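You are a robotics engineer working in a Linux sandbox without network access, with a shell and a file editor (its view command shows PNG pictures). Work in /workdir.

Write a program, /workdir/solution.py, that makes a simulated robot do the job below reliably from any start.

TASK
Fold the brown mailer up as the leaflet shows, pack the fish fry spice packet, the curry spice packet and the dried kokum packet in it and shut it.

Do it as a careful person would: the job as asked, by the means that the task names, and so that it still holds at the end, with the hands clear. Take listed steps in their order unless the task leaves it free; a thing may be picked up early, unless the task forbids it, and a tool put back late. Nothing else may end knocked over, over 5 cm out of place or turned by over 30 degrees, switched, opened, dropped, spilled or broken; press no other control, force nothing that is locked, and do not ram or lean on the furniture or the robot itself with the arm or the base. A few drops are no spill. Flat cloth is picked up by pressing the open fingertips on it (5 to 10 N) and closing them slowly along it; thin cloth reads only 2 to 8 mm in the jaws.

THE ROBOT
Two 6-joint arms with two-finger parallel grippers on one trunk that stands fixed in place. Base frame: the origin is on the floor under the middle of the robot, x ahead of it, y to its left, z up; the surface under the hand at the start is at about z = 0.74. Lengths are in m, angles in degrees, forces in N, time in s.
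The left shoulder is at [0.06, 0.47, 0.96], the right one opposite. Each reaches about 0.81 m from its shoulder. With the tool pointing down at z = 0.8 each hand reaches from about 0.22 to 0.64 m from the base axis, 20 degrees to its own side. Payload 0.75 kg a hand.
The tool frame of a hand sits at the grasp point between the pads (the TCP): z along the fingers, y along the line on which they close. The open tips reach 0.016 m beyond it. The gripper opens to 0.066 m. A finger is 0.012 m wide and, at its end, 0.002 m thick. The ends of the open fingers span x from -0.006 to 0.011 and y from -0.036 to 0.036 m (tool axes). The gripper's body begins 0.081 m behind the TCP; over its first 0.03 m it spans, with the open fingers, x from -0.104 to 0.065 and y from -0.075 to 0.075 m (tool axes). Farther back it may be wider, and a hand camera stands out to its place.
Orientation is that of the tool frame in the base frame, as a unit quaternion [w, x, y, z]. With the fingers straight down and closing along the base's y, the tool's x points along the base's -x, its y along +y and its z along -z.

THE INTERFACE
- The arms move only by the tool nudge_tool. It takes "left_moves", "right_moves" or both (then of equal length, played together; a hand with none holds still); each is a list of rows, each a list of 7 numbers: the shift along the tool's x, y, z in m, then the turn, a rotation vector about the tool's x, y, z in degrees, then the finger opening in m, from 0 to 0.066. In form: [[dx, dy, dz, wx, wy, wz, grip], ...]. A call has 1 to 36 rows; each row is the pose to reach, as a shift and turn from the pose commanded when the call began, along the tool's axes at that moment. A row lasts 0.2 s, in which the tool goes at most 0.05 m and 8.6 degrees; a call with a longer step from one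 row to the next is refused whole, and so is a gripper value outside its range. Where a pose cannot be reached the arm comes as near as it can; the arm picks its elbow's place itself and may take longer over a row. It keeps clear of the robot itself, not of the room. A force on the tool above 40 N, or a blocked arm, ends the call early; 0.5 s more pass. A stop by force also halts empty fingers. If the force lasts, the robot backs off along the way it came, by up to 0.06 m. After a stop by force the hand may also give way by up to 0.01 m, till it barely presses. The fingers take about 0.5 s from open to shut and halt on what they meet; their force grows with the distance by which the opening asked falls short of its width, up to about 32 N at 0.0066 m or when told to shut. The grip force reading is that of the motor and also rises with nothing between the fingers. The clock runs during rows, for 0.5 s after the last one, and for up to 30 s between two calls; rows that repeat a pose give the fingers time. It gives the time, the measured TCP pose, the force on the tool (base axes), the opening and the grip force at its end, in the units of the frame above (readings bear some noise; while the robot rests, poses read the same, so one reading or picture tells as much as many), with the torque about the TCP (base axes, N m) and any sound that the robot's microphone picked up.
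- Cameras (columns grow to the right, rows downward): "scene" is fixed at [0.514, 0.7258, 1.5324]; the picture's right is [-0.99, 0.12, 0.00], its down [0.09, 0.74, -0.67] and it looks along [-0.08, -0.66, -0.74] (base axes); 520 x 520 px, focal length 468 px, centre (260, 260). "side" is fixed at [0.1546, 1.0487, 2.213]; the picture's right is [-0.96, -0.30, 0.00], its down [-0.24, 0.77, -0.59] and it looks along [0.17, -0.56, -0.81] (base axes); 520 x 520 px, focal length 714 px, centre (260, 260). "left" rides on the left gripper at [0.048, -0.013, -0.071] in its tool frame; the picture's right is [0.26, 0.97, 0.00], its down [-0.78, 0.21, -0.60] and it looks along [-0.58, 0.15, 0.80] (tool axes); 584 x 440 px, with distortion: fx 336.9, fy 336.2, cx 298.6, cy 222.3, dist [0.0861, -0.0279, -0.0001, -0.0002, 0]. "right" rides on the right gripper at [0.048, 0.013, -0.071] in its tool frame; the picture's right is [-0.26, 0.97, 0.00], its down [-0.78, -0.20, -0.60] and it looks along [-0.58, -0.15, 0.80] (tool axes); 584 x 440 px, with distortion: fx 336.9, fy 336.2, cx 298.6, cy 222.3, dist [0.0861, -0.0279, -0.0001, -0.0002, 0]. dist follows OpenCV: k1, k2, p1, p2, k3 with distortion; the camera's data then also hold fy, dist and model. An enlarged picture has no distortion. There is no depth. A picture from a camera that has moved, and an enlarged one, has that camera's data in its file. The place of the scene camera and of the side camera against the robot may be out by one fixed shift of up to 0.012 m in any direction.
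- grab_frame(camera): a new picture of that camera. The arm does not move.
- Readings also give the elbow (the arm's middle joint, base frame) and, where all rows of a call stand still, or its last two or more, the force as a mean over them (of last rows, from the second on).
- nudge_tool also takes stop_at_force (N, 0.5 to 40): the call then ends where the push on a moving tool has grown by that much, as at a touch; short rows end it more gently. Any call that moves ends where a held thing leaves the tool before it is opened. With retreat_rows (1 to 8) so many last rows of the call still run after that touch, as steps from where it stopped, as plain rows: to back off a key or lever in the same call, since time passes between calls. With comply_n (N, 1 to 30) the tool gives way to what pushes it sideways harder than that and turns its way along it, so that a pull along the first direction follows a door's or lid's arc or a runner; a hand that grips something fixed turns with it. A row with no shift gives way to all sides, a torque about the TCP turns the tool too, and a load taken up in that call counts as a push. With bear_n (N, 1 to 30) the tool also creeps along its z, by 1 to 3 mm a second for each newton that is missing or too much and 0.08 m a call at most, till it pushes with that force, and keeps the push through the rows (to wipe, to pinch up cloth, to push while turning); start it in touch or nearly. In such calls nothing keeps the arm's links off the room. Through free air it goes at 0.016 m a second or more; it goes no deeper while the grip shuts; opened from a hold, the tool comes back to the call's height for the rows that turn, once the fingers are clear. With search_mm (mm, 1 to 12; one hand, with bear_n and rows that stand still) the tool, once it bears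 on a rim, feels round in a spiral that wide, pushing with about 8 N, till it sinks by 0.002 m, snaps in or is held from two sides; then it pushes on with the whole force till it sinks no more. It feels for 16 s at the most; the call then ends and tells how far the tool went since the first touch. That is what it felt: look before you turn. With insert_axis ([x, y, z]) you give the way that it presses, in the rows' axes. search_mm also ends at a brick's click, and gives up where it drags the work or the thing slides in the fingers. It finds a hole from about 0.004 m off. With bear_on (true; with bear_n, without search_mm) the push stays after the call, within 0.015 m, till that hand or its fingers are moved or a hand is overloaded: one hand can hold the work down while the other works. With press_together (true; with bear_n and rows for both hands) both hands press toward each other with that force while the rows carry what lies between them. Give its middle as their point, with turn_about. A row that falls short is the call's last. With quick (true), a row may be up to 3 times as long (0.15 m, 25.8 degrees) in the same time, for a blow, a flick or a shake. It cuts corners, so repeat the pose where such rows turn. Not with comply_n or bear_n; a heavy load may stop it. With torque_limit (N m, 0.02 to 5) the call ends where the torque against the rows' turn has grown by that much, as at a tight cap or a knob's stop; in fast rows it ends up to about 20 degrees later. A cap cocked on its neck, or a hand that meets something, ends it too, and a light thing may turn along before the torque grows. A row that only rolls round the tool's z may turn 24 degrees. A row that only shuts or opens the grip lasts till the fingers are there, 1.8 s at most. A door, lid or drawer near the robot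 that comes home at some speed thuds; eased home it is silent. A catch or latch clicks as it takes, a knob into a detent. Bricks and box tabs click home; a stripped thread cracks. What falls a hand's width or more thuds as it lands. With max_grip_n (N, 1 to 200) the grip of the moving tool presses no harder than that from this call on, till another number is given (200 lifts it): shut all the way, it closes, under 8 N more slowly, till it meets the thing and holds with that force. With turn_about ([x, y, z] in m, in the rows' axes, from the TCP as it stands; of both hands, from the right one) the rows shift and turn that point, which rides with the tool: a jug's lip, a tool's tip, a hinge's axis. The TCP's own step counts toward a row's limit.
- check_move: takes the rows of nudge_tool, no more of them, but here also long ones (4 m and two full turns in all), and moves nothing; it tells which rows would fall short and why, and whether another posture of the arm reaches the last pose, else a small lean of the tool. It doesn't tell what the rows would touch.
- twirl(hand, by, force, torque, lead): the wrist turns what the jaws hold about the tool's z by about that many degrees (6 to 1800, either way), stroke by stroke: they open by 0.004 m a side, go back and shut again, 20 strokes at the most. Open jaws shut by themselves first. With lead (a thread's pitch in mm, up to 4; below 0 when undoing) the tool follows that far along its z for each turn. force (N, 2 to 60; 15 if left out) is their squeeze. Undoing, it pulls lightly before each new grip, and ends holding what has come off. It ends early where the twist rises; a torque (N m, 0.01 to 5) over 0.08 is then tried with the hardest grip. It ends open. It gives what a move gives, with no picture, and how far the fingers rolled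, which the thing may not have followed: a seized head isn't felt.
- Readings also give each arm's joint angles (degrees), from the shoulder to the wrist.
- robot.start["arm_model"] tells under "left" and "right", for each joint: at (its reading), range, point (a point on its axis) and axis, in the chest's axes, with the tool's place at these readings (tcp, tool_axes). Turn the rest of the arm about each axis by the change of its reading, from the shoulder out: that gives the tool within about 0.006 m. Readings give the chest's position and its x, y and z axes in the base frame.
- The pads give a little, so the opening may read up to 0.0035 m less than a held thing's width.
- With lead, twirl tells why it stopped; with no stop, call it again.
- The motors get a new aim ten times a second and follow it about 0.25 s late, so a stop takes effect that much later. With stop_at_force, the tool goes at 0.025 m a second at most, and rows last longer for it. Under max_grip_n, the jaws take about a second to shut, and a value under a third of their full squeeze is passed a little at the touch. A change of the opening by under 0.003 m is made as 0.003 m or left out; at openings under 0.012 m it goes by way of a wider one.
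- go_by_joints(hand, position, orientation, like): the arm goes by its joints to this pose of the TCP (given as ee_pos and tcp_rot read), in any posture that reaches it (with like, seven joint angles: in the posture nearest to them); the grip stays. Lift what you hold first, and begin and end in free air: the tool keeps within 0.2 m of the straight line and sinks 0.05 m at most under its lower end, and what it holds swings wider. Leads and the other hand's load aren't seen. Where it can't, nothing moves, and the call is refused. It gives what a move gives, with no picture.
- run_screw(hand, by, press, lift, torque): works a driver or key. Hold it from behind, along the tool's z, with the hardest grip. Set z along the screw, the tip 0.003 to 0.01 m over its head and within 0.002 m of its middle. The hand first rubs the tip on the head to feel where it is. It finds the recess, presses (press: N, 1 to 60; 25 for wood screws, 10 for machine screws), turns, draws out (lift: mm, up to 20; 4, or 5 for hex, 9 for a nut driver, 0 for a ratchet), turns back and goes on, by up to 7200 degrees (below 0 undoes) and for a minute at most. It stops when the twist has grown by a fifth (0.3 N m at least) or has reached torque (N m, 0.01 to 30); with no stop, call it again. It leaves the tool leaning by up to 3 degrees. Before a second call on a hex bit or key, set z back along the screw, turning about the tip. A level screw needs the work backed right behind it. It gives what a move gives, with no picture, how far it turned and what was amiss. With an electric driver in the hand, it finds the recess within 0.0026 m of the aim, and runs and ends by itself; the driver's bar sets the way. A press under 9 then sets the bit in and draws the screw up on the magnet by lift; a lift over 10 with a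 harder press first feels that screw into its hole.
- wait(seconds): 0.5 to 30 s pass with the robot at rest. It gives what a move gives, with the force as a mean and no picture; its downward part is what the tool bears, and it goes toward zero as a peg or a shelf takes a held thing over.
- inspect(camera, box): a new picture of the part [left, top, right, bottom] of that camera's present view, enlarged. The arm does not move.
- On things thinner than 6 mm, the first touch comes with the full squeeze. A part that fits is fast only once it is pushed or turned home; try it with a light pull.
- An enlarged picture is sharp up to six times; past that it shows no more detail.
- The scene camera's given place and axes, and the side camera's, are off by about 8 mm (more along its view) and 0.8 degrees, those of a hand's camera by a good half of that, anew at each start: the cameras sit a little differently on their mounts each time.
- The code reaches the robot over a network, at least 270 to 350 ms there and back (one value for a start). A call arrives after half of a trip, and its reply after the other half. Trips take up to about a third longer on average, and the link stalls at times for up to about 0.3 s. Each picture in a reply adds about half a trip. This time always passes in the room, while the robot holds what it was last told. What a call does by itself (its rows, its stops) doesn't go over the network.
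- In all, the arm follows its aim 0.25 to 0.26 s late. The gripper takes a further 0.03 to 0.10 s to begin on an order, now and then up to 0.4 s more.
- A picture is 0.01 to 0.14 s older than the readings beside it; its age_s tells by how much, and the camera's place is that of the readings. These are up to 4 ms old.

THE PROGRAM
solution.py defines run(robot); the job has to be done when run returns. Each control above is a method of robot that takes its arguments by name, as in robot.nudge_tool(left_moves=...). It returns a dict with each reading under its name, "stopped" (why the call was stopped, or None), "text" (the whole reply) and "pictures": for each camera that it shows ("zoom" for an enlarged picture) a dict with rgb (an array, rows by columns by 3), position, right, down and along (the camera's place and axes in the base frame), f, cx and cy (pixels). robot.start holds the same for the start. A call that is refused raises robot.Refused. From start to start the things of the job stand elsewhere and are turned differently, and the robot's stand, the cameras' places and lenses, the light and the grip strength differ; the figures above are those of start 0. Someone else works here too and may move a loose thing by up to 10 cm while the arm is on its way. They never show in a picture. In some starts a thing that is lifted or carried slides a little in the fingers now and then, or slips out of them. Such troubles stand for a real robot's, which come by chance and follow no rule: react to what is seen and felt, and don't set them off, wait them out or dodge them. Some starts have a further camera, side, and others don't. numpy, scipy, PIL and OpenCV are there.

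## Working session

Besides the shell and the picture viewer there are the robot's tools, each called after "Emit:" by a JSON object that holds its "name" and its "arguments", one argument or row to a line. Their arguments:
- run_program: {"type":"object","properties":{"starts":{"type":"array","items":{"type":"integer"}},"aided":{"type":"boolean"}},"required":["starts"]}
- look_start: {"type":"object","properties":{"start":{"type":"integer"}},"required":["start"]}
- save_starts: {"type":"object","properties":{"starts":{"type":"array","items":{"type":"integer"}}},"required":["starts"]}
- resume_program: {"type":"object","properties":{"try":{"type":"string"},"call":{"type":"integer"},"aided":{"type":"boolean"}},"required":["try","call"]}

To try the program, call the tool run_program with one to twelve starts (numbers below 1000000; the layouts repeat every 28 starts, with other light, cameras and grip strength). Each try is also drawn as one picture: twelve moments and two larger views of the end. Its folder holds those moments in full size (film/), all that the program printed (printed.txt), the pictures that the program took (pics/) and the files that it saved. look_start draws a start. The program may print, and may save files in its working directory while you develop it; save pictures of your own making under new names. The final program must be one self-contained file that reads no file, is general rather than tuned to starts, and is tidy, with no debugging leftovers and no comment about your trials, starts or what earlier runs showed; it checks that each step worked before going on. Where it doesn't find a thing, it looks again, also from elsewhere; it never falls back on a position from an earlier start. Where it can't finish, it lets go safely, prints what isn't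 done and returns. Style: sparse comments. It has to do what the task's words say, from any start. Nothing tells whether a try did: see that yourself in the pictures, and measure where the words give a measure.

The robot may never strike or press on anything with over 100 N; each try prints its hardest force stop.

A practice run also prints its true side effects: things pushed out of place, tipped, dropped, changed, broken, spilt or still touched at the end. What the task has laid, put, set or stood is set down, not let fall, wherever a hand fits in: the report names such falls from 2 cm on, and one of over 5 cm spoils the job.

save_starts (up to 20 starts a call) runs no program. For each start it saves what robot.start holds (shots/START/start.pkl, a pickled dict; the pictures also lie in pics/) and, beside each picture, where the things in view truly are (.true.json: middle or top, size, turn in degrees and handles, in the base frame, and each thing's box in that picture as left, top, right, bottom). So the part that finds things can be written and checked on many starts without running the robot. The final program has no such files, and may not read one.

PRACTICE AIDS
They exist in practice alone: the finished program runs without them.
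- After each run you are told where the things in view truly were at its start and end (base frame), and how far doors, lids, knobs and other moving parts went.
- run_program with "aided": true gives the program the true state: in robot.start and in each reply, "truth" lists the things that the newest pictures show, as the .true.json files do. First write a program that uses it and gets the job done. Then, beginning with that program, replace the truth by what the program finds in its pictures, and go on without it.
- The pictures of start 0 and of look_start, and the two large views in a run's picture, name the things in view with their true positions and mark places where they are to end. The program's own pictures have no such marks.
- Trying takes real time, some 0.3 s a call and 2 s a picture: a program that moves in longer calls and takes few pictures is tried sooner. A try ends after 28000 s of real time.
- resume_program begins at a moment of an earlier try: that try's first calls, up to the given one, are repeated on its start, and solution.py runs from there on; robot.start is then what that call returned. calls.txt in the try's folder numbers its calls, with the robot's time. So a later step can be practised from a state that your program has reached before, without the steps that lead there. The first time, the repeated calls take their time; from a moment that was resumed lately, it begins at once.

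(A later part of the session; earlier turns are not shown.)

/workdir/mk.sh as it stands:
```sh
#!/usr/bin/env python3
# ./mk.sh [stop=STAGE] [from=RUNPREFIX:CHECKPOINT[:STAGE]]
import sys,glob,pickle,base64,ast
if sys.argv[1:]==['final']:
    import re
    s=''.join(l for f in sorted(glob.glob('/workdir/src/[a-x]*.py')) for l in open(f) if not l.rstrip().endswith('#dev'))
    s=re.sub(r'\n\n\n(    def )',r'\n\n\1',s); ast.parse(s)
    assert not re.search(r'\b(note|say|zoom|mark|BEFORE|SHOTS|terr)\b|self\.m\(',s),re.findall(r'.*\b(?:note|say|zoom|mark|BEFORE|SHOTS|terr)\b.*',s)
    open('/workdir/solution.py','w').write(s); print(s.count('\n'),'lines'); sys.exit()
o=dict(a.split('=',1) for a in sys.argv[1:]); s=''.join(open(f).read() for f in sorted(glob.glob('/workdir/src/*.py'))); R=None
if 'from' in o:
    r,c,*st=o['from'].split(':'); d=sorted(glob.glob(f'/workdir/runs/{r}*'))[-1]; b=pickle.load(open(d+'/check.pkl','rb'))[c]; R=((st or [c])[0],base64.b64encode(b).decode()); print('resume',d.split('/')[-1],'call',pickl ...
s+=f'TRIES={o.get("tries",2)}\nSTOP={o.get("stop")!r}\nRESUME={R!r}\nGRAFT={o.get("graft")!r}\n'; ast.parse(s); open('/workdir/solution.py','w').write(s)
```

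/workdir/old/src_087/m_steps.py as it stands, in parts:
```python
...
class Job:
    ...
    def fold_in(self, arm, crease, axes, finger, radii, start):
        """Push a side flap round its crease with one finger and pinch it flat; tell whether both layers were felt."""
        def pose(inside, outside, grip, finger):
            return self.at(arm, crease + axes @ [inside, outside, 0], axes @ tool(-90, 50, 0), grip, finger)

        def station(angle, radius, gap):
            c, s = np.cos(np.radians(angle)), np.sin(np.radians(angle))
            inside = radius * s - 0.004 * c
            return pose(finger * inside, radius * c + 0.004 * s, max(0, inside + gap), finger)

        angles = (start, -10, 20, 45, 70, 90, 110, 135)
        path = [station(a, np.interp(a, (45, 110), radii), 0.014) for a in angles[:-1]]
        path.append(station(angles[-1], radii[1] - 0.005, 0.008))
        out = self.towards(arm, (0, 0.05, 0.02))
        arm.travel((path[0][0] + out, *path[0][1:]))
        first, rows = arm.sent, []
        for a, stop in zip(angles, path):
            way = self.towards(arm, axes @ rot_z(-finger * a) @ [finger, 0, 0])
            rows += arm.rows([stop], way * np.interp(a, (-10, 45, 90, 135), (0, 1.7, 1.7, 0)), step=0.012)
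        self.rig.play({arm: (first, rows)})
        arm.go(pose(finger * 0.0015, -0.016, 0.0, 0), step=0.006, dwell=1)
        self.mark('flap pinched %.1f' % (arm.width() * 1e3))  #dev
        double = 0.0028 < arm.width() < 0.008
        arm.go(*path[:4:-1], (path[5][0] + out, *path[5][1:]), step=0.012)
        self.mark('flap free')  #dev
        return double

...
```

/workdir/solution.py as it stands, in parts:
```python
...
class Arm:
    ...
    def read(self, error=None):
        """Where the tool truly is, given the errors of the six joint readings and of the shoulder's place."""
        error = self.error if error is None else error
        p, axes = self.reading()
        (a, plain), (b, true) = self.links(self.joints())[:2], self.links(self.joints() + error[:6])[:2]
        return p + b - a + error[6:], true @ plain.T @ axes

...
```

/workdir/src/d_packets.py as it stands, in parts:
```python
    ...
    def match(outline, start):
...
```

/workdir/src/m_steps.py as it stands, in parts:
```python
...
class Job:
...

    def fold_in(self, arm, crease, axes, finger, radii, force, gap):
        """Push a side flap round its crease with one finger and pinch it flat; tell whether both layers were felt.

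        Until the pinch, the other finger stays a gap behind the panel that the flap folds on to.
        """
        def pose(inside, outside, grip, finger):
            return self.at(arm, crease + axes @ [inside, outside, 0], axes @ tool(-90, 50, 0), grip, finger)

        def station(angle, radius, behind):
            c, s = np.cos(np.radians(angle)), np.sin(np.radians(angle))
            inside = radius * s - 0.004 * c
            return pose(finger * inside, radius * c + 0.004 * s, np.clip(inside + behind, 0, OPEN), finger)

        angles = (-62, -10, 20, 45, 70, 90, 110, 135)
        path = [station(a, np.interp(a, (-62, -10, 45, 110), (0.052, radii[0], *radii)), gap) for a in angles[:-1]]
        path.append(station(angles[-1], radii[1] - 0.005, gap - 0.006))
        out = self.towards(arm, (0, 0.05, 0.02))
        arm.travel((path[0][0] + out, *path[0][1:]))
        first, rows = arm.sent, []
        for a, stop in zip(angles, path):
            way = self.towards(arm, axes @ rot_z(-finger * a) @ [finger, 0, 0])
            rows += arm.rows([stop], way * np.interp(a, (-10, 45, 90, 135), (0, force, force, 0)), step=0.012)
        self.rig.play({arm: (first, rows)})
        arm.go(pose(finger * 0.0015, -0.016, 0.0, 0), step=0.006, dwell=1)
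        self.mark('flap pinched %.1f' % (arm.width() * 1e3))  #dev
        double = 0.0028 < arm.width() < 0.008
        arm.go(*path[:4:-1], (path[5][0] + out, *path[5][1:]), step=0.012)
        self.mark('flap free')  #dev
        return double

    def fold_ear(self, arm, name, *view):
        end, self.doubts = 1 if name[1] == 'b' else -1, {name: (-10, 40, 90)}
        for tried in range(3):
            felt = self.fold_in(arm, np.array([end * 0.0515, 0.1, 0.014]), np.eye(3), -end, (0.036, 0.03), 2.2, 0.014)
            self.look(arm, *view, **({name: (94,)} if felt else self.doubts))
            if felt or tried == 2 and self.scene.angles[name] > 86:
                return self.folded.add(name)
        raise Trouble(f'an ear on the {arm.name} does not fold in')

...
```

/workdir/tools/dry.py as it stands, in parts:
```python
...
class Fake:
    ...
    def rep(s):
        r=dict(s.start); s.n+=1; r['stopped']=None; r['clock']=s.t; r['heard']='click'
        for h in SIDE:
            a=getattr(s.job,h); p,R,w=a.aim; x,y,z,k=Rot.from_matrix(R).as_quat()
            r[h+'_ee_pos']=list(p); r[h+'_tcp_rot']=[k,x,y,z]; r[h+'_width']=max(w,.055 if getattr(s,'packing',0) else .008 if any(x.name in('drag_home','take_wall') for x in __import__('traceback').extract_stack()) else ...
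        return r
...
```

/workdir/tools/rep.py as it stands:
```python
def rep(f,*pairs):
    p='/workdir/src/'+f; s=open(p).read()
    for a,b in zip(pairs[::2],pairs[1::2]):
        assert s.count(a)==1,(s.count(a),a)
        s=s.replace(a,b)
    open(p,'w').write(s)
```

```bash
cd /workdir; grep -n -B4 -A6 REACH runs/101_start163/notes.txt | cut -c1-200;  grep -n -E '^(32[5-9]|33[0-5]) ' runs/101_start163/log.txt | cut -c1-200; grep -n -B4 -A6 REACH runs/101_start171/notes.txt | cut -c1-200;  grep -n -E '^(38[0-9]) ' runs/101_start171/log.txt | cut -c1-200; grep -n -E '^(31[2-9]|32[0-4]) ' runs/101_start169/log.txt | cut -c1-250
```

```text
142-hold off [ 2. -3.  2.]
143-322 flap pinched 3.9 | 320 106 0 2/0 back=91 front=89 lbe=90 lid=8 lin=88 lout=90 ltop=91 lwing=172 rfe=90 rtop=94 tuck=73
144-323 flap free | 320 106 0 2/0 back=91 front=89 lfe=90 lid=4 ltop=91 lwing=94 rfe=90 rin=85 rout=90 rtop=94 tuck=73
145-325 645s >> right_wing
146:329 REACH left  row 3 (row 3: the arm would meet the robot's body; short by 0.005 m and 1.0 degrees)
147-331 look r 99/m83 3 -1 0.8 front=90(89) back=89(91) lid=8(4) tuck=69(73) lfe=89(90) lbe=90 lout=89(90) ltop=92(91) lin=90(88) lwing=94(93) rfe=89(90) rbe=90 rout=90 rtop=91(94) rin=90 rwing=4?
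148-hold off [-3.  6.  2.]
149-334 flap pinched 3.9 | 318 104 0 2/0 back=91 front=90 lfe=90 lid=9 ltop=90 rbe=90 rin=86 rout=90 rtop=94 rwing=172 tuck=73
150-335 flap free | 318 104 0 2/0 back=91 front=89 lfe=90 lid=4 lin=89 lout=90 ltop=90 lwing=93 rtop=94 rwing=93 tuck=73
151-jump left True [-1. -1.  4.]
152-340 676s >> shut
470:325 645s r [259 -74 901] [ 0 -3 -2] F [ 2  4 -1] w0.0  | 319 104 -1 2/0 lbe=90 lfe=90 lin=88 lout=90 ltop=91 lwing=93 rfe=90 rin=85 rout=90 rtop=94
472:326 649s l [237 281 903] [-2  2 -1] F [ 1 -2  1] w0.0  | 319 104 -1 2/0 lfe=90 lin=88 lout=90 ltop=91 lwing=93 rbe=90 rfe=90 rin=85 rout=90 rtop=94
473:327 650s l [278 109 911] [-1 -2  0] F [-1  2  0] w0.0  | 319 104 -1 2/0 back=91 front=89 lid=4 ltop=91 lwing=93 rfe=90 rin=85 rout=90 rtop=94 tuck=73
474:328 652s l [277 110 834] [-2 -2  1] F [ 0 -1  1] w0.0  | 319 104 -1 2/0 back=91 front=89 lfe=90 lid=4 lin=88 lout=90 ltop=91 lwing=93 rfe=90 rtop=94 tuck=73
475:329 653s l [276 112 824] [-3  1 -1] F [ 1  0 12] w0.0  | 319 104 -1 2/0 back=91 front=89 lfe=90 lid=4 lin=88 lout=90 ltop=91 lwing=93 rfe=90 rtop=94 tuck=73
477:330 655s r [254 -82 923] [ 0 -2 -2] F [ 1  3 -1] w66.0  | 319 104 0 2/0 back=91 front=89 lfe=90 lid=4 lin=88 lout=90 ltop=91 lwing=93 rfe=90 rtop=94 tuck=73
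480:332 659s r [420 -67 904] [2 0 1] F [-2 -1  1] w0.0  | 319 104 -1 2/0 back=91 front=89 lfe=90 lid=4 lin=88 lout=90 ltop=91 lwing=93 rtop=94 tuck=73
481:333 664s r [363  20 873] [-1 -1  0] F [-2 -4  0] w44.2  | 318 104 -1 2/0 back=90 front=89 lfe=90 ltop=91 rbe=90 rin=86 rout=90 rtop=94 rwing=122 tuck=73
482:334 666s r [364  19 875] [-2  1  2] F [4 6 0] w3.9  | 318 104 0 2/0 back=91 front=90 lfe=90 lid=9 ltop=90 rbe=90 rin=86 rout=90 rtop=94 rwing=172 tuck=73
484:335 668s r [363 -53 892] [ 0 -1  0] F [ 2  2 -3] w62.1  | 318 104 0 2/0 back=91 front=89 lfe=90 lid=4 lin=89 lout=90 ltop=90 lwing=93 rtop=94 rwing=93 tuck=73
164-hold off [-2. -1.  4.]
165-377 flap pinched 5.0 | 321 110 0 0/1 back=91 front=90 lbe=90 lid=9 lin=87 lout=90 ltop=92 lwing=172 rfe=90 rtop=95 tuck=74
166-378 flap free | 321 110 -1 0/0 back=91 front=90 lfe=90 lid=3 ltop=92 lwing=93 rfe=90 rin=85 rout=90 rtop=95 tuck=74
167-380 747s >> right_wing
168:384 REACH left  row 3 (row 3: the arm would meet the robot's body; short by 0.008 m and 1.0 degrees)
169-386 look r 83/m52 0 -3 0.4 front=89(90) back=89(91) lid=8(3) tuck=68(74) lfe=89(90) lbe=90 lout=90(90) ltop=92(92) lin=90(87) lwing=92(93) rfe=90(90) rbe=89 rout=90 rtop=91(95) rin=91 rwing=8?
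170-hold off [-4.  7.  3.]
171-389 flap pinched 4.3 | 320 108 0 0/0 front=90 lfe=90 lid=11 ltop=92 lwing=93 rbe=90 rin=85 rout=90 rtop=94 rwing=172 tuck=74
172-390 flap free | 320 108 -1 0/0 back=91 front=90 lfe=90 lid=4 lin=88 lout=90 ltop=92 lwing=93 rtop=94 rwing=93 tuck=74
173-jump left True [ 0. -1.  3.]
174-395 777s >> shut
544:380 747s r [253 -71 903] [-2 -5  0] F [ 1  4 -1] w0.0  | 320 109 -1 1/0 lbe=90 lfe=90 lin=87 lout=90 ltop=92 lwing=93 rfe=90 rin=85 rout=90 rtop=95
546:381 750s l [243 285 904] [0 1 1] F [ 1 -1  1] w0.0  | 320 109 -1 1/0 lfe=90 lin=87 lout=90 ltop=92 lwing=93 rbe=90 rfe=90 rin=85 rout=90 rtop=95
547:382 752s l [271 116 910] [-8  0 -1] F [ 0  2 -1] w0.0  | 320 109 -1 1/0 front=89 lfe=90 lid=3 lin=87 ltop=92 lwing=93 rfe=90 rout=90 rtop=95 tuck=74
548:383 753s l [274 116 834] [-5  0  1] F [0 0 1] w0.0  | 320 109 -1 1/0 back=91 front=89 lfe=90 lid=3 lin=87 lout=90 ltop=92 lwing=93 rfe=90 rtop=95 tuck=74
549:384 755s l [274 118 825] [-5  2  0] F [-1  2 10] w0.0  | 320 109 -1 1/0 back=91 front=90 lfe=90 lid=3 lin=87 lout=90 ltop=92 lwing=93 rfe=90 rtop=95 tuck=74
551:385 756s r [248 -79 924] [-1 -3 -1] F [ 0  4 -1] w65.5  | 320 109 -1 1/0 back=91 front=90 lfe=90 lid=3 lin=87 lout=90 ltop=92 lwing=93 rfe=90 rtop=95 tuck=74
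554:387 761s r [413 -69 903] [ 1 -3  0] F [-2 -3  1] w0.0  | 320 109 -1 1/0 back=91 front=90 lfe=90 lid=3 lin=87 lout=90 ltop=92 lwing=93 rtop=95 tuck=74
555:388 765s r [359  22 872] [-1 -1  0] F [-3 -4  1] w43.7  | 320 109 -1 1/0 front=90 lfe=90 lin=87 ltop=92 rbe=90 rin=85 rout=90 rtop=95 rwing=120 tuck=74
556:389 767s r [360  21 874] [-2  1  1] F [5 6 0] w4.3  | 320 108 0 0/0 front=90 lfe=90 lid=11 ltop=92 lwing=93 rbe=90 rin=85 rout=90 rtop=94 rwing=172 tuck=74
445:312 625s r [257 -69 903] [-1  0 -1] F [ 1  3 -1] w0.0  | 322 110 -1 2/0 lbe=90 lfe=90 lin=86 lout=90 ltop=94 lwing=93 rfe=90 rout=90 rtop=94
447:313 629s l [248 284 902] [ 0  2 -1] F [ 2 -1  0] w0.0  | 322 110 -1 2/0 lfe=90 lin=86 lout=90 ltop=94 lwing=93 rbe=90 rfe=90 rin=85 rout=90 rtop=94
448:314 630s l [283 112 912] [-1 -1  1] F [-1  2  1] w0.0  | 322 110 -1 2/0 back=90 front=89 ltop=94 lwing=93 rfe=90 rin=85 rout=90 rtop=94 tuck=76
449:315 632s l [282 113 833] [-1  0  0] F [0 0 2] w0.0  | 322 110 -1 2/0 back=90 front=89 lfe=90 lin=86 lout=90 ltop=94 lwing=93 rfe=90 rtop=94 tuck=76
450:316 633s l [279 117 821] [-4  4 -4] F [ 0  3 14] w0.0  | 322 110 -1 2/0 back=90 front=90 lfe=90 lin=86 lout=90 ltop=94 lwing=93 rfe=90 rtop=94 tuck=76
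451:317 634s l [281 117 820] [-2  4  0] F [-2  5 19] w0.0  | 322 110 -1 2/0 back=90 front=90 lfe=90 lin=86 lout=90 ltop=94 lwing=93 rfe=90 rtop=94 tuck=76
452:318 636s r [251 -78 923] [-1  0 -2] F [ 1  3 -1] w65.9  | 322 110 -1 2/0 back=90 front=90 lfe=90 lin=86 lout=90 ltop=94 lwing=93 rfe=90 rtop=94 tuck=76
455:320 640s r [428 -63 899] [ 0 -1  1] F [-4 -2  1] w0.0  | 322 110 -1 2/0 back=90 front=91 lfe=90 lin=86 lout=90 ltop=94 lwing=93 rtop=94 tuck=76
456:321 645s r [393  13 876] [ 19 -14   2] F [ 0 -8  2] w43.6  | 323 113 -1 4/0 back=91 front=91 lfe=90 lid=17 lin=86 ltop=93 lwing=93 rbe=90 rtop=94 rwing=28 tuck=76
457:322 647s r [377  21 875] [ 1 -2  1] F [ 4  3 -2] w0.0  | 323 113 0 4/0 back=91 front=90 lfe=90 lid=15 ltop=93 lwing=93 rbe=90 rin=86 rtop=94 rwing=27 tuck=76
459:323 650s r [372 -47 893] [-1  0  0] F [ 2  3 -3] w64.1  | 314 104 -1 -4/0 back=91 front=91 lfe=90 lid=5 lin=86 lout=90 ltop=93 lwing=93 rtop=94 rwing=25 tuck=73
461:324 651s r [372 -47 893] [0 0 0] F [ 2  2 -2] w64.1  | 314 104 -1 -4/0 back=91 front=91 lfe=90 lid=5 lin=86 lout=90 ltop=93 lwing=93 rtop=94 rwing=25 tuck=73
```

```bash
cd /workdir; for f in runs/09[0-5]*/notes.txt runs/08*/notes.txt; do awk -v f=$f '/>>/{s=$NF} /REACH/{print f, s, $0}' $f; done | cut -c1-190 | head -40; ls runs | sed 's/_start.*//' | uniq -c | tail -25
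```

```text
runs/090_start100/notes.txt back_wall 56 REACH right row 1 (row 1: the arm would meet the robot's body; short by 0.012 m and 1.0 degrees)
runs/090_start100/notes.txt back_wall 67 REACH right row 1 (row 1: the arm would meet the robot's body; short by 0.038 m and 3.0 degrees)
runs/090_start100/notes.txt back_wall 68 REACH right row 1 (row 1: the arm would meet the robot's body; short by 0.012 m and 0.0 degrees)
runs/090_start115/notes.txt left_wing 311 REACH right row 1 (row 1: the arm would meet the robot's body; short by 0.007 m and 0.0 degrees)
runs/090_start118/notes.txt left_wing 310 REACH right row 1 (row 1: the arm would meet the robot's body; short by 0.005 m and 0.0 degrees)
runs/090_start118/notes.txt right_wing 332 REACH left  row 1 (row 1: the arm would meet the robot's body; short by 0.005 m and 0.0 degrees)
runs/091_start108/notes.txt left_wing 330 REACH right row 1 (row 1: the arm would meet the robot's body; short by 0.017 m and 0.0 degrees)
runs/091_start108/notes.txt left_wing 332 REACH right row 2 (row 2: the arm would meet the robot's body; short by 0.004 m and 0.0 degrees)
runs/091_start124/notes.txt back_wall 15 REACH right row 1 (row 1: the arm would meet the robot's body; short by 0.004 m and 0.0 degrees)
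runs/091_start124/notes.txt back_wall 16 REACH right row 1 (row 1: the arm would meet the robot's body; short by 0.004 m and 0.0 degrees)
runs/091_start124/notes.txt back_wall 17 REACH right row 1 (row 1: the arm would meet the robot's body; short by 0.004 m and 0.0 degrees)
runs/093_start128/notes.txt back_wall 59 REACH right row 1 (row 1: the arm would meet the robot's body; short by 0.018 m and 1.0 degrees)
runs/093_start129/notes.txt back_wall 38 REACH right row 3 (row 3: the arm would meet the robot's body; short by 0.016 m and 2.0 degrees)
runs/093_start129/notes.txt back_wall 48 REACH right row 1 (row 1: the arm would meet the robot's body; short by 0.037 m and 4.0 degrees)
runs/093_start130/notes.txt left_wing 323 REACH right row 2 (row 2: the arm would meet the robot's body; short by 0.004 m and 0.0 degrees)
runs/093_start130/notes.txt left_wing 324 REACH right row 1 (row 1: the arm would meet the robot's body; short by 0.014 m and 1.0 degrees)
runs/093_start130/notes.txt left_wing 328 REACH right row 1 (row 1: the arm would meet the robot's body; short by 0.016 m and 1.0 degrees)
runs/093_start134/notes.txt back_wall 49 REACH right row 1 (row 1: the arm would meet the robot's body; short by 0.015 m and 1.0 degrees)
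runs/094_start100/notes.txt back_wall 58 REACH right row 1 (row 1: the arm would meet the robot's body; short by 0.036 m and 2.0 degrees)
runs/094_start121/notes.txt left_wing 315 REACH right row 3 (row 3: the arm would meet the robot's body; short by 0.007 m and 1.0 degrees)
runs/094_start123/notes.txt left_wing 330 REACH right row 3 (row 3: the arm would meet the robot's body; short by 0.004 m and 0.0 degrees)
runs/094_start123/notes.txt right_wing 343 REACH left  row 3 (row 3: the arm would meet the robot's body; short by 0.007 m and 1.0 degrees)
runs/094_start124/notes.txt back_wall 15 REACH right row 1 (row 1: the arm would meet the robot's body; short by 0.004 m and 0.0 degrees)
runs/094_start124/notes.txt back_wall 16 REACH right row 1 (row 1: the arm would meet the robot's body; short by 0.004 m and 0.0 degrees)
runs/094_start124/notes.txt back_wall 17 REACH right row 1 (row 1: the arm would meet the robot's body; short by 0.004 m and 0.0 degrees)
runs/080_start17/notes.txt back_wall 16 REACH right row 16 (row 16: the arm would meet the robot's body; short by 0.006 m and 1.0 degrees)
runs/080_start17/notes.txt back_wall 18 REACH right row 1 (row 1: the arm would meet the robot's body; short by 0.014 m and 1.0 degrees)
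runs/088_start6/notes.txt left_wing 419 REACH right row 3 (row 3: the arm would meet the robot's body; short by 0.006 m and 1.0 degrees)
runs/088_start65/notes.txt left_wing 313 REACH right row 2 (row 2: the arm would meet the robot's body; short by 0.004 m and 0.0 degrees)
      1 077
      1 078
     12 079
     10 080
      1 081
      4 082
      1 083
      1 084
      1 085
      1 086
     12 087
     12 088
     12 089
     10 090
     12 091
      1 092
     12 093
     12 094
     12 095
     12 096
      2 097
      1 098
      1 099
      1 100
     12 101
```

```bash
cd /workdir; python3 - <<'E'
exec(open('/workdir/tools/rep.py').read())
rep('m_steps.py',
"def fold_in(self, arm, crease, axes, finger, radii, force, gap):","def fold_in(self, arm, crease, axes, finger, radii, force, gap, start=-45):",
"angles = (-62, -10, 20, 45, 70, 90, 110, 135)","angles = (start, -10, 20, 45, 70, 90, 110, 135)",
"np.interp(a, (-62, -10, 45, 110), (0.052, radii[0], *radii))","np.interp(a, (-62, -45, 45, 110), (0.052, radii[0], *radii))",
"""        end, self.doubts = 1 if name[1] == 'b' else -1, {name: (-10, 40, 90)}
        for tried in range(3):
            felt = self.fold_in(arm, np.array([end * 0.0515, 0.1, 0.014]), np.eye(3), -end, (0.036, 0.03), 2.2, 0.014)
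""",
"""        \"\"\"Fold an ear in; the table may have bent a back one outward, so the finger starts farther round there.\"\"\"
        end, start = (1, -62) if name[1] == 'b' else (-1, -45)
        crease, self.doubts = np.array([end * 0.0515, 0.1, 0.014]), {name: (-10, 40, 90)}
        for tried in range(3):
            felt = self.fold_in(arm, crease, np.eye(3), -end, (0.036, 0.03), 2.2, 0.014, start)
""")
E
./mk.sh final && awk 'length>120' solution.py; cp solution.py old/final_102_untested.py; ./mk.sh tries=4; timeout 500 python3 tools/dry.py 3 2>&1 | tail -5
```

```text
1740 lines
3 295 calls 665 s  24x LEAN right 3.5 -4.0 [0.35 0.01 0.82] {('front_wall', 1152, 'l', 'hands'): -3, ('right_latch', 1432, 'r', 'hands'): -1, ('left_wing', 1687, 'r', 'platform'): -4, ('right_wing', 1690, 'l', 'platform'): -4}
```

```bash
cd /workdir; python3 - <<'E'
import glob,re,pickle,numpy as np
rows=[]
for d in sorted(glob.glob('runs/09[0135]*')+glob.glob('runs/094*')+glob.glob('runs/101*')+glob.glob('runs/08[789]*')):
    try: N=open(d+'/notes.txt').read().split('\n'); L=open(d+'/log.txt').read().split('\n')
    except: continue
    for l in N:
        m=re.match(r'(\d+) front held \| (\d+) (\d+) (-?\d+) (-?\d+)/(\d+) (.*)',l)
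        if not m: continue
        n=int(m[1]); pre=[x for x in L if re.match(r'(%d|%d|%d) \d+s [lr] '%(n-3,n-2,n-1),x)]; cur=[x for x in L if re.match(r'%d \d+s [lr] '%n,x)]
        if not pre: continue
        p=pre[0].split('|')[1].split(); 
        g=lambda s,k:(re.search(k+r'=(-?\d+)',s) or [0,'0'])[1]
        try: rows.append((int(g(pre[0],'lfe')),int(g(pre[0],'front')),int(m[2])-int(p[0]),int(m[3])-int(p[1]),int(m[5])-int(p[3].split('/')[0]),int(g(l,'front')),int(g(l,'lfe')),int(g(l,'rfe')),re.search(r'F \[(.*?)\]',cur[0])[1],d[5:]))
        except Exception as e: pass
for r in sorted(rows): print(*r)
E
```

```text
20 69 20 -7 -10 127 0 -20 -12   8  19 087_start53
23 67 9 -1 -4 135 0 -17 -10   6  10 094_start108
25 64 11 -3 -7 135 0 -18 -9  6 10 093_start125
27 22 6 1 -3 137 -4 -13 -11   6  11 095_start143
27 22 7 0 -4 136 -3 -8 -9  5  6 091_start121
27 24 7 0 -5 139 -10 -8 -6  3  5 101_start168
28 14 6 -1 -3 137 -5 -8 -10   5   6 090_start114
28 15 7 0 -4 139 -10 -11 -10   5   8 093_start126
28 16 7 1 -4 137 -4 -14 -10   5   9 094_start127
28 19 7 1 -4 136 -3 -8 -10   6   8 091_start123
28 19 7 1 -3 132 0 -17 -13   6  13 094_start121
28 19 8 -2 -4 135 0 -17 -12   6  12 088_start66
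28 20 7 1 -3 135 0 -17 -13   6  12 087_start32
28 20 9 0 -5 138 -6 -12 -11   6   8 094_start135
28 20 9 0 -4 135 0 -22 -13   7  13 095_start147
28 20 10 -1 -5 132 0 -31 -13   8  14 088_start63
28 21 6 0 -3 139 -8 -10 -12   4   9 093_start136
28 21 9 0 -5 137 -4 -20 -12   7  12 093_start135
28 21 9 1 -5 138 -8 -8 -9  4  5 101_start163
28 21 9 2 -5 139 -10 -8 -8  4  4 087_start31
28 24 5 0 -3 137 -4 -10 -12   6  10 093_start133
28 25 5 0 -3 138 -8 -10 -12   5   9 087_start36
28 26 9 0 -5 137 -5 -12 -12   5  10 090_start107
28 28 7 1 -3 138 -8 -7 -8  4  4 090_start115
28 28 15 0 -6 131 0 -11 -10   4   7 091_start120
29 14 7 1 -3 138 -7 -10 -11   6   9 087_start43
29 14 8 0 -4 138 -7 -11 -9  4  6 095_start139
29 14 9 1 -4 138 -7 -7 -8  4  3 094_start117
29 15 8 -2 -4 135 0 -14 -13   7  13 087_start38
29 16 5 1 -3 138 -8 -8 -8  4  2 091_start114
29 17 9 0 -5 138 -7 -12 -11   5  10 095_start141
29 18 6 0 -3 138 -6 -7 -9  4  6 087_start29
29 18 6 1 -3 139 -10 -9 -7  3  5 091_start25
29 18 11 2 -6 136 -2 -2 -7  3  3 094_start123
29 19 7 0 -4 136 -2 -24 -12   7  10 088_start62
29 19 7 1 -4 138 -8 -9 -10   5   6 087_start13
29 19 8 -1 -4 135 0 -14 -11   5   9 095_start146
29 19 8 0 -3 134 0 -15 -15   8  15 091_start119
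29 20 5 1 -3 140 -11 -9 -8  5  4 095_start138
29 21 8 0 -5 138 -6 -10 -9  5  6 088_start64
29 21 9 1 -5 137 -4 -13 -12   6   9 088_start53
29 24 8 2 -5 140 -13 -10 -7  4  4 095_start142
29 26 9 1 -4 137 -5 -12 -11   6   8 091_start107
30 12 9 0 -5 138 -6 -11 -10   5   8 091_start23
30 14 5 1 -3 137 -4 -8 -9  5  6 088_start67
30 14 7 1 -4 140 -11 -9 -6  3  4 101_start167
30 14 8 1 -4 139 -10 -8 -7  4  5 087_start48
30 14 9 0 -5 138 -5 -10 -10   5   9 090_start117
30 14 17 -3 -6 127 3 0 -7  2  4 090_start108
30 15 6 0 -3 137 -4 -11 -11   4   8 101_start161
30 15 6 1 -4 137 -4 -9 -11   6   9 093_start134
30 15 6 1 -4 140 -12 -10 -8  4  4 101_start170
30 15 7 1 -4 138 -6 -7 -8  4  4 093_start128
30 15 8 -1 -4 135 0 -28 -12   7  11 093_start132
30 16 5 0 -2 135 0 -11 -13   6  13 095_start144
30 16 10 -1 -4 134 0 -21 -12   6  12 091_start108
30 17 5 1 -3 138 -8 -9 -10   5   6 088_start60
30 17 9 1 -5 136 -2 -11 -10   5   8 090_start112
30 17 23 -5 -9 122 7 0 -9  3  4 094_start125
30 18 6 0 -4 138 -7 -9 -10   5   8 090_start118
30 18 8 0 -4 137 -3 -11 -11   5  10 101_start162
30 18 9 1 -4 135 0 -13 -12   6  10 087_start47
30 18 10 0 -5 134 0 -29 -11   7  11 101_start169
30 18 19 -3 -7 128 0 0 -5  1  4 095_start137
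30 19 7 1 -3 133 0 -12 -11   5  10 093_start131
30 19 8 1 -4 137 -5 -4 -9  3  4 094_start100
30 19 13 -1 -5 130 3 0 -9  4  3 090_start100
30 19 13 -1 -5 136 -2 -2 -7  4  3 088_start13
30 20 8 0 -3 137 -5 -11 -11   7  10 090_start113
30 22 6 1 -3 140 -12 -10 -8  4  4 095_start148
30 22 9 0 -5 138 -7 -8 -10   4   6 091_start8
30 22 13 -3 -5 133 0 -5 -8  3  4 091_start122
30 55 9 -1 -5 133 0 -27 -13   9  14 088_start38
31 14 6 1 -3 138 -7 -9 -12   5   9 094_start126
31 15 5 0 -3 134 0 -14 -12   6  11 093_start129
31 15 7 1 -3 136 -3 -11 -11   6   9 088_start61
31 15 8 0 -4 134 0 -20 -12   7  10 101_start165
31 16 7 2 -4 137 -4 -11 -10   5   6 093_start127
31 16 8 1 -3 137 -5 -6 -7  3  5 095_start140
31 16 15 -2 -6 132 0 0 -7  1  2 088_start6
31 16 16 -2 -6 128 2 0 -9  3  4 101_start164
31 17 6 1 -3 138 -6 -8 -9  5  7 095_start145
31 17 9 -2 -3 132 0 -11 -12   6  12 088_start65
31 18 7 0 -4 134 0 -12 -10   5   9 101_start166
31 19 8 0 -4 137 -5 -10 -11   7   8 093_start130
32 13 18 -3 -7 130 0 0 -5  1  2 087_start6
32 16 17 -2 -6 132 2 0 -6  0  3 094_start6
32 16 20 -3 -7 126 2 0 -7  2  3 091_start124
32 16 21 -4 -7 125 2 0 -6  2  4 094_start124
32 16 23 -2 -7 118 11 0 -10   3   5 094_start108
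32 16 29 -5 -10 120 8 0 -5  2  5 087_start53
32 19 11 -1 -4 133 0 -15 -10   5  10 094_start130
33 15 16 -1 -6 130 2 0 -9  2  4 101_start172
33 16 23 -3 -8 124 3 0 -7  1  4 090_start116
33 17 29 -2 -10 112 27 -2 -13   6  12 093_start125
33 55 9 -2 -3 134 0 -28 -10   6  10 101_start171
34 15 16 -1 -6 127 3 0 -6  0  2 087_start37
```

Emit:
{"name": "run_program", "arguments": {
  "starts": [173,174,175,176,177,178,179,180,181,182,183,184],
  "aided": true
}}

```text
start 173: the program ran to its end; ended at 710 s after 355 calls; force stops 0; side effects: none; picture: runs/102_start173/film.png
truly, at the start (base frame, m): brown mailer middle [0.388, 0.196, 0.741], turned -65.0 degrees; fish fry spice packet middle [0.463, -0.199, 0.752], turned -135.0 degrees; brown mailer inside top [0.391, 0.198, 0.743], turned -65.0 degrees; curry spice packet middle [0.526, -0.269, 0.752], turned -142.0 degrees; dried kokum packet middle [0.589, -0.34, 0.752], turned -136.0 degrees; brown mailer front wall middle [0.308, 0.159, 0.741], turned to -0.0 degrees (shut 90.0, open 0.0); brown mailer right front ear middle [0.362, 0.048, 0.741], turned to -0.0 degrees (shut 90.0, open 0.0); brown mailer right outer wall middle [0.447, 0.07, 0.741], turned to -0.0 degrees (shut 90.0, open 0.0); brown mailer right wall top middle [0.464, 0.034, 0.741], turned to 0.0 degrees (shut 90.0, open 0.0); brown mailer left front ear middle [0.257, 0.27, 0.741], turned to -0.0 degrees (shut 90.0, open 0.0); brown mailer back wall middle [0.467, 0.234, 0.741], turned to -0.0 degrees (shut 90.0, open 0.0); brown mailer right back ear middle [0.518, 0.122, 0.741], turned to 0.0 degrees (shut 90.0, open 0.0); brown mailer right inner wall middle [0.481, -0.001, 0.741], turned to 0.0 degrees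 (shut 90.0, open 0.0); brown mailer left outer wall middle [0.328, 0.323, 0.741], turned to -0.0 degrees (shut 90.0, open 0.0); brown mailer left back ear middle [0.413, 0.344, 0.741], turned to 0.0 degrees (shut 90.0, open 0.0); brown mailer left wall top middle [0.311, 0.359, 0.741], turned to 0.0 degrees (shut 90.0, open 0.0)
truly, at the end (base frame, m): brown mailer middle [0.32, 0.11, 0.741], turned -89.0 degrees; fish fry spice packet middle [0.321, 0.113, 0.751], turned -87.0 degrees; brown mailer inside top [0.324, 0.11, 0.743], turned -89.0 degrees; curry spice packet middle [0.321, 0.107, 0.767], turned -89.0 degrees; dried kokum packet middle [0.321, 0.112, 0.783], turned -89.0 degrees; brown mailer left wall top middle [0.317, 0.21, 0.814], turned to 92.9 degrees (shut 90.0, open 0.0); brown mailer left outer wall middle [0.317, 0.213, 0.778], turned to 89.6 degrees (shut 90.0, open 0.0); brown mailer left lid wing middle [0.319, 0.2, 0.786], turned to 93.2 degrees (shut 90.0, open 0.0); brown mailer left front ear middle [0.288, 0.209, 0.777], turned to 89.5 degrees (shut 90.0, open 0.0); brown mailer left inner wall middle [0.317, 0.206, 0.779], turned to 86.5 degrees (shut 90.0, open 0.0); brown mailer left back ear middle [0.345, 0.21, 0.776], turned to 89.5 degrees (shut 90.0, open 0.0); brown mailer right wall top middle [0.322, 0.009, 0.814], turned to 94.2 degrees (shut 90.0, open 0.0); brown mailer right outer wall middle [0.322, 0.006, 0.778], turned to 89.6 degrees (shut 90.0, open 0.0); brown mailer right front ear middle [0.293, 0.009, 0.777], turned to 89.5 degrees (shut 90.0, open 0.0); brown mailer right lid wing middle [0.324, 0.019, 0.786], turned to 93.2 degrees (shut 90.0, open 0.0); brown mailer right inner wall middle [0.322, 0.013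, 0.778], turned to 85.2 degrees (shut 90.0, open 0.0)
truly, parts that move: brown mailer front wall turns from 90 (shut) to 0 (open) degrees: -0 at the start, -0 to 134.4 on the way, 89.3 at the end; brown mailer right front ear turns from 90 (shut) to 0 (open) degrees: -0 at the start, -30 to 172 on the way, 89.5 at the end; brown mailer right outer wall turns from 90 (shut) to 0 (open) degrees: -0 at the start, -0 to 90 on the way, 89.6 at the end; brown mailer right wall top turns from 90 (shut) to 0 (open) degrees: 0 at the start, -0.3 to 98.2 on the way, 94.2 at the end; brown mailer left front ear turns from 90 (shut) to 0 (open) degrees: -0 at the start, -0.1 to 172 on the way, 89.5 at the end; brown mailer back wall turns from 90 (shut) to 0 (open) degrees: -0 at the start, -0 to 157.8 on the way, 91 at the end; brown mailer right back ear turns from 90 (shut) to 0 (open) degrees: 0 at the start, -66.6 to 172 on the way, 89.5 at the end; brown mailer right inner wall turns from 90 (shut) to 0 (open) degrees: 0 at the start, 0 to 111.9 on the way, 85.2 at the end

start 174: the program ran to its end; ended at 712 s after 359 calls; force stops 0; side effects: none; picture: runs/102_start174/film.png
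truly, at the start (base frame, m): brown mailer middle [0.376, 0.271, 0.741], turned -112.0 degrees; fish fry spice packet middle [0.43, -0.269, 0.752], turned -79.0 degrees; brown mailer inside top [0.38, 0.27, 0.743], turned -112.0 degrees; curry spice packet middle [0.524, -0.255, 0.752], turned -86.0 degrees; dried kokum packet middle [0.618, -0.241, 0.752], turned -80.0 degrees; brown mailer right outer wall middle [0.324, 0.141, 0.741], turned to -0.0 degrees (shut 90.0, open 0.0); brown mailer right back ear middle [0.411, 0.125, 0.741], turned to 0.0 degrees (shut 90.0, open 0.0); brown mailer back wall middle [0.458, 0.238, 0.741], turned to -0.0 degrees (shut 90.0, open 0.0); brown mailer right wall top middle [0.309, 0.104, 0.741], turned to 0.0 degrees (shut 90.0, open 0.0); brown mailer right front ear middle [0.25, 0.189, 0.741], turned to -0.0 degrees (shut 90.0, open 0.0); brown mailer front wall middle [0.294, 0.304, 0.741], turned to 0.0 degrees (shut 90.0, open 0.0); brown mailer right inner wall middle [0.295, 0.068, 0.741], turned to 0.0 degrees (shut 90.0, open 0.0); brown mailer right lid wing middle [0.493, 0.096, 0.741], turned to 0.0 degrees (shut 90.0, open 0.0); brown mailer lid middle [0.538, 0.206, 0.741], turned to -0.0 degrees (shut 90.0, open 0.0); brown mailer left back ear middle [0.502, 0.353, 0.741], turned to 0.0 degrees (shut 90.0, open 0.0); brown mailer left outer wall middle [0.428, 0.401, 0.741], turned to -0.0 degrees (shut 90.0, open 0.0)
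truly, at the end (base frame, m): brown mailer middle [0.328, 0.116, 0.741], turned -86.0 degrees; fish fry spice packet middle [0.326, 0.122, 0.751], turned -85.0 degrees; brown mailer inside top [0.332, 0.116, 0.743], turned -86.0 degrees; curry spice packet middle [0.328, 0.117, 0.767], turned -85.0 degrees; dried kokum packet middle [0.328, 0.119, 0.783], turned -86.0 degrees; brown mailer left wall top middle [0.321, 0.216, 0.814], turned to 91.1 degrees (shut 90.0, open 0.0); brown mailer left outer wall middle [0.321, 0.219, 0.778], turned to 89.6 degrees (shut 90.0, open 0.0); brown mailer left lid wing middle [0.324, 0.206, 0.786], turned to 93.7 degrees (shut 90.0, open 0.0); brown mailer left front ear middle [0.292, 0.213, 0.777], turned to 89.5 degrees (shut 90.0, open 0.0); brown mailer left inner wall middle [0.321, 0.212, 0.779], turned to 88.3 degrees (shut 90.0, open 0.0); brown mailer left back ear middle [0.349, 0.218, 0.776], turned to 89.5 degrees (shut 90.0, open 0.0); brown mailer right wall top middle [0.336, 0.016, 0.814], turned to 93.5 degrees (shut 90.0, open 0.0); brown mailer right outer wall middle [0.336, 0.012, 0.778], turned to 89.6 degrees (shut 90.0, open 0.0); brown mailer right front ear middle [0.307, 0.014, 0.777], turned to 89.5 degrees (shut 90.0, open 0.0); brown mailer right inner wall middle [0.336, 0.02, 0.778], turned to 85.9 degrees (shut 90.0, open 0.0); brown mailer right lid wing middle [0.337, 0.026, 0.786], turned to 94.0 degrees (shut 90.0, open 0.0)
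truly, parts that move: brown mailer right outer wall turns from 90 (shut) to 0 (open) degrees: -0 at the start, -0.2 to 90.3 on the way, 89.6 at the end; brown mailer right back ear turns from 90 (shut) to 0 (open) degrees: 0 at the start, -44.9 to 172 on the way, 89.5 at the end; brown mailer back wall turns from 90 (shut) to 0 (open) degrees: -0 at the start, -0 to 151.3 on the way, 91 at the end; brown mailer right wall top turns from 90 (shut) to 0 (open) degrees: 0 at the start, -0.2 to 99 on the way, 93.5 at the end; brown mailer right front ear turns from 90 (shut) to 0 (open) degrees: -0 at the start, -30 to 172 on the way, 89.5 at the end; brown mailer front wall turns from 90 (shut) to 0 (open) degrees: 0 at the start, 0 to 135.7 on the way, 89.3 at the end; brown mailer right inner wall turns from 90 (shut) to 0 (open) degrees: 0 at the start, 0 to 109.8 on the way, 85.9 at the end; brown mailer right lid wing turns from 90 (shut) to 0 (open) degrees: 0 at the start, -1.2 to 172 on the way, 94 at the end

start 175: the program ran to its end; ended at 725 s after 367 calls; force stops 0; side effects: none; picture: runs/102_start175/film.png
truly, at the start (base frame, m): brown mailer middle [0.33, 0.129, 0.741], turned -64.0 degrees; fish fry spice packet middle [0.418, -0.326, 0.752], turned -93.0 degrees; brown mailer inside top [0.334, 0.131, 0.743], turned -64.0 degrees; curry spice packet middle [0.512, -0.336, 0.752], turned -100.0 degrees; dried kokum packet middle [0.607, -0.346, 0.752], turned -94.0 degrees; brown mailer right outer wall middle [0.392, 0.003, 0.741], turned to -0.0 degrees (shut 90.0, open 0.0); brown mailer right front ear middle [0.306, -0.019, 0.741], turned to -0.0 degrees (shut 90.0, open 0.0); brown mailer right wall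 top middle [0.409, -0.033, 0.741], turned to 0.0 degrees (shut 90.0, open 0.0); brown mailer right back ear middle [0.462, 0.057, 0.741], turned to 0.0 degrees (shut 90.0, open 0.0); brown mailer front wall middle [0.251, 0.091, 0.741], turned to -0.0 degrees (shut 90.0, open 0.0); brown mailer right inner wall middle [0.426, -0.068, 0.741], turned to 0.0 degrees (shut 90.0, open 0.0); brown mailer back wall middle [0.41, 0.168, 0.741], turned to -0.0 degrees (shut 90.0, open 0.0); brown mailer right lid wing middle [0.538, 0.098, 0.741], turned to 0.0 degrees (shut 90.0, open 0.0); brown mailer lid middle [0.487, 0.205, 0.741], turned to -0.0 degrees (shut 90.0, open 0.0); brown mailer left front ear middle [0.199, 0.201, 0.741], turned to -0.0 degrees (shut 90.0, open 0.0); brown mailer left outer wall middle [0.269, 0.255, 0.741], turned to -0.0 degrees (shut 90.0, open 0.0)
truly, at the end (base frame, m): brown mailer middle [0.311, 0.105, 0.741], turned -95.0 degrees; fish fry spice packet middle [0.31, 0.113, 0.751], turned -94.0 degrees; brown mailer inside top [0.315, 0.105, 0.743], turned -95.0 degrees; curry spice packet middle [0.311, 0.108, 0.767], turned -94.0 degrees; dried kokum packet middle [0.309, 0.109, 0.783], turned -95.0 degrees; brown mailer left wall top middle [0.319, 0.205, 0.814], turned to 91.7 degrees (shut 90.0, open 0.0); brown mailer left outer wall middle [0.32, 0.209, 0.778], turned to 89.6 degrees (shut 90.0, open 0.0); brown mailer left front ear middle [0.29, 0.208, 0.777], turned to 89.5 degrees (shut 90.0, open 0.0); brown mailer left lid wing middle [0.321, 0.195, 0.786], turned to 93.9 degrees (shut 90.0, open 0.0); brown mailer left inner wall middle [0.319, 0.202, 0.779], turned to 87.7 degrees (shut 90.0, open 0.0); brown mailer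 left back ear middle [0.347, 0.203, 0.776], turned to 89.5 degrees (shut 90.0, open 0.0); brown mailer right wall top middle [0.302, 0.006, 0.814], turned to 93.4 degrees (shut 90.0, open 0.0); brown mailer right outer wall middle [0.302, 0.002, 0.778], turned to 89.6 degrees (shut 90.0, open 0.0); brown mailer right back ear middle [0.33, 0.003, 0.776], turned to 89.5 degrees (shut 90.0, open 0.0); brown mailer right lid wing middle [0.305, 0.015, 0.786], turned to 92.8 degrees (shut 90.0, open 0.0); brown mailer right inner wall middle [0.303, 0.009, 0.778], turned to 86.1 degrees (shut 90.0, open 0.0)
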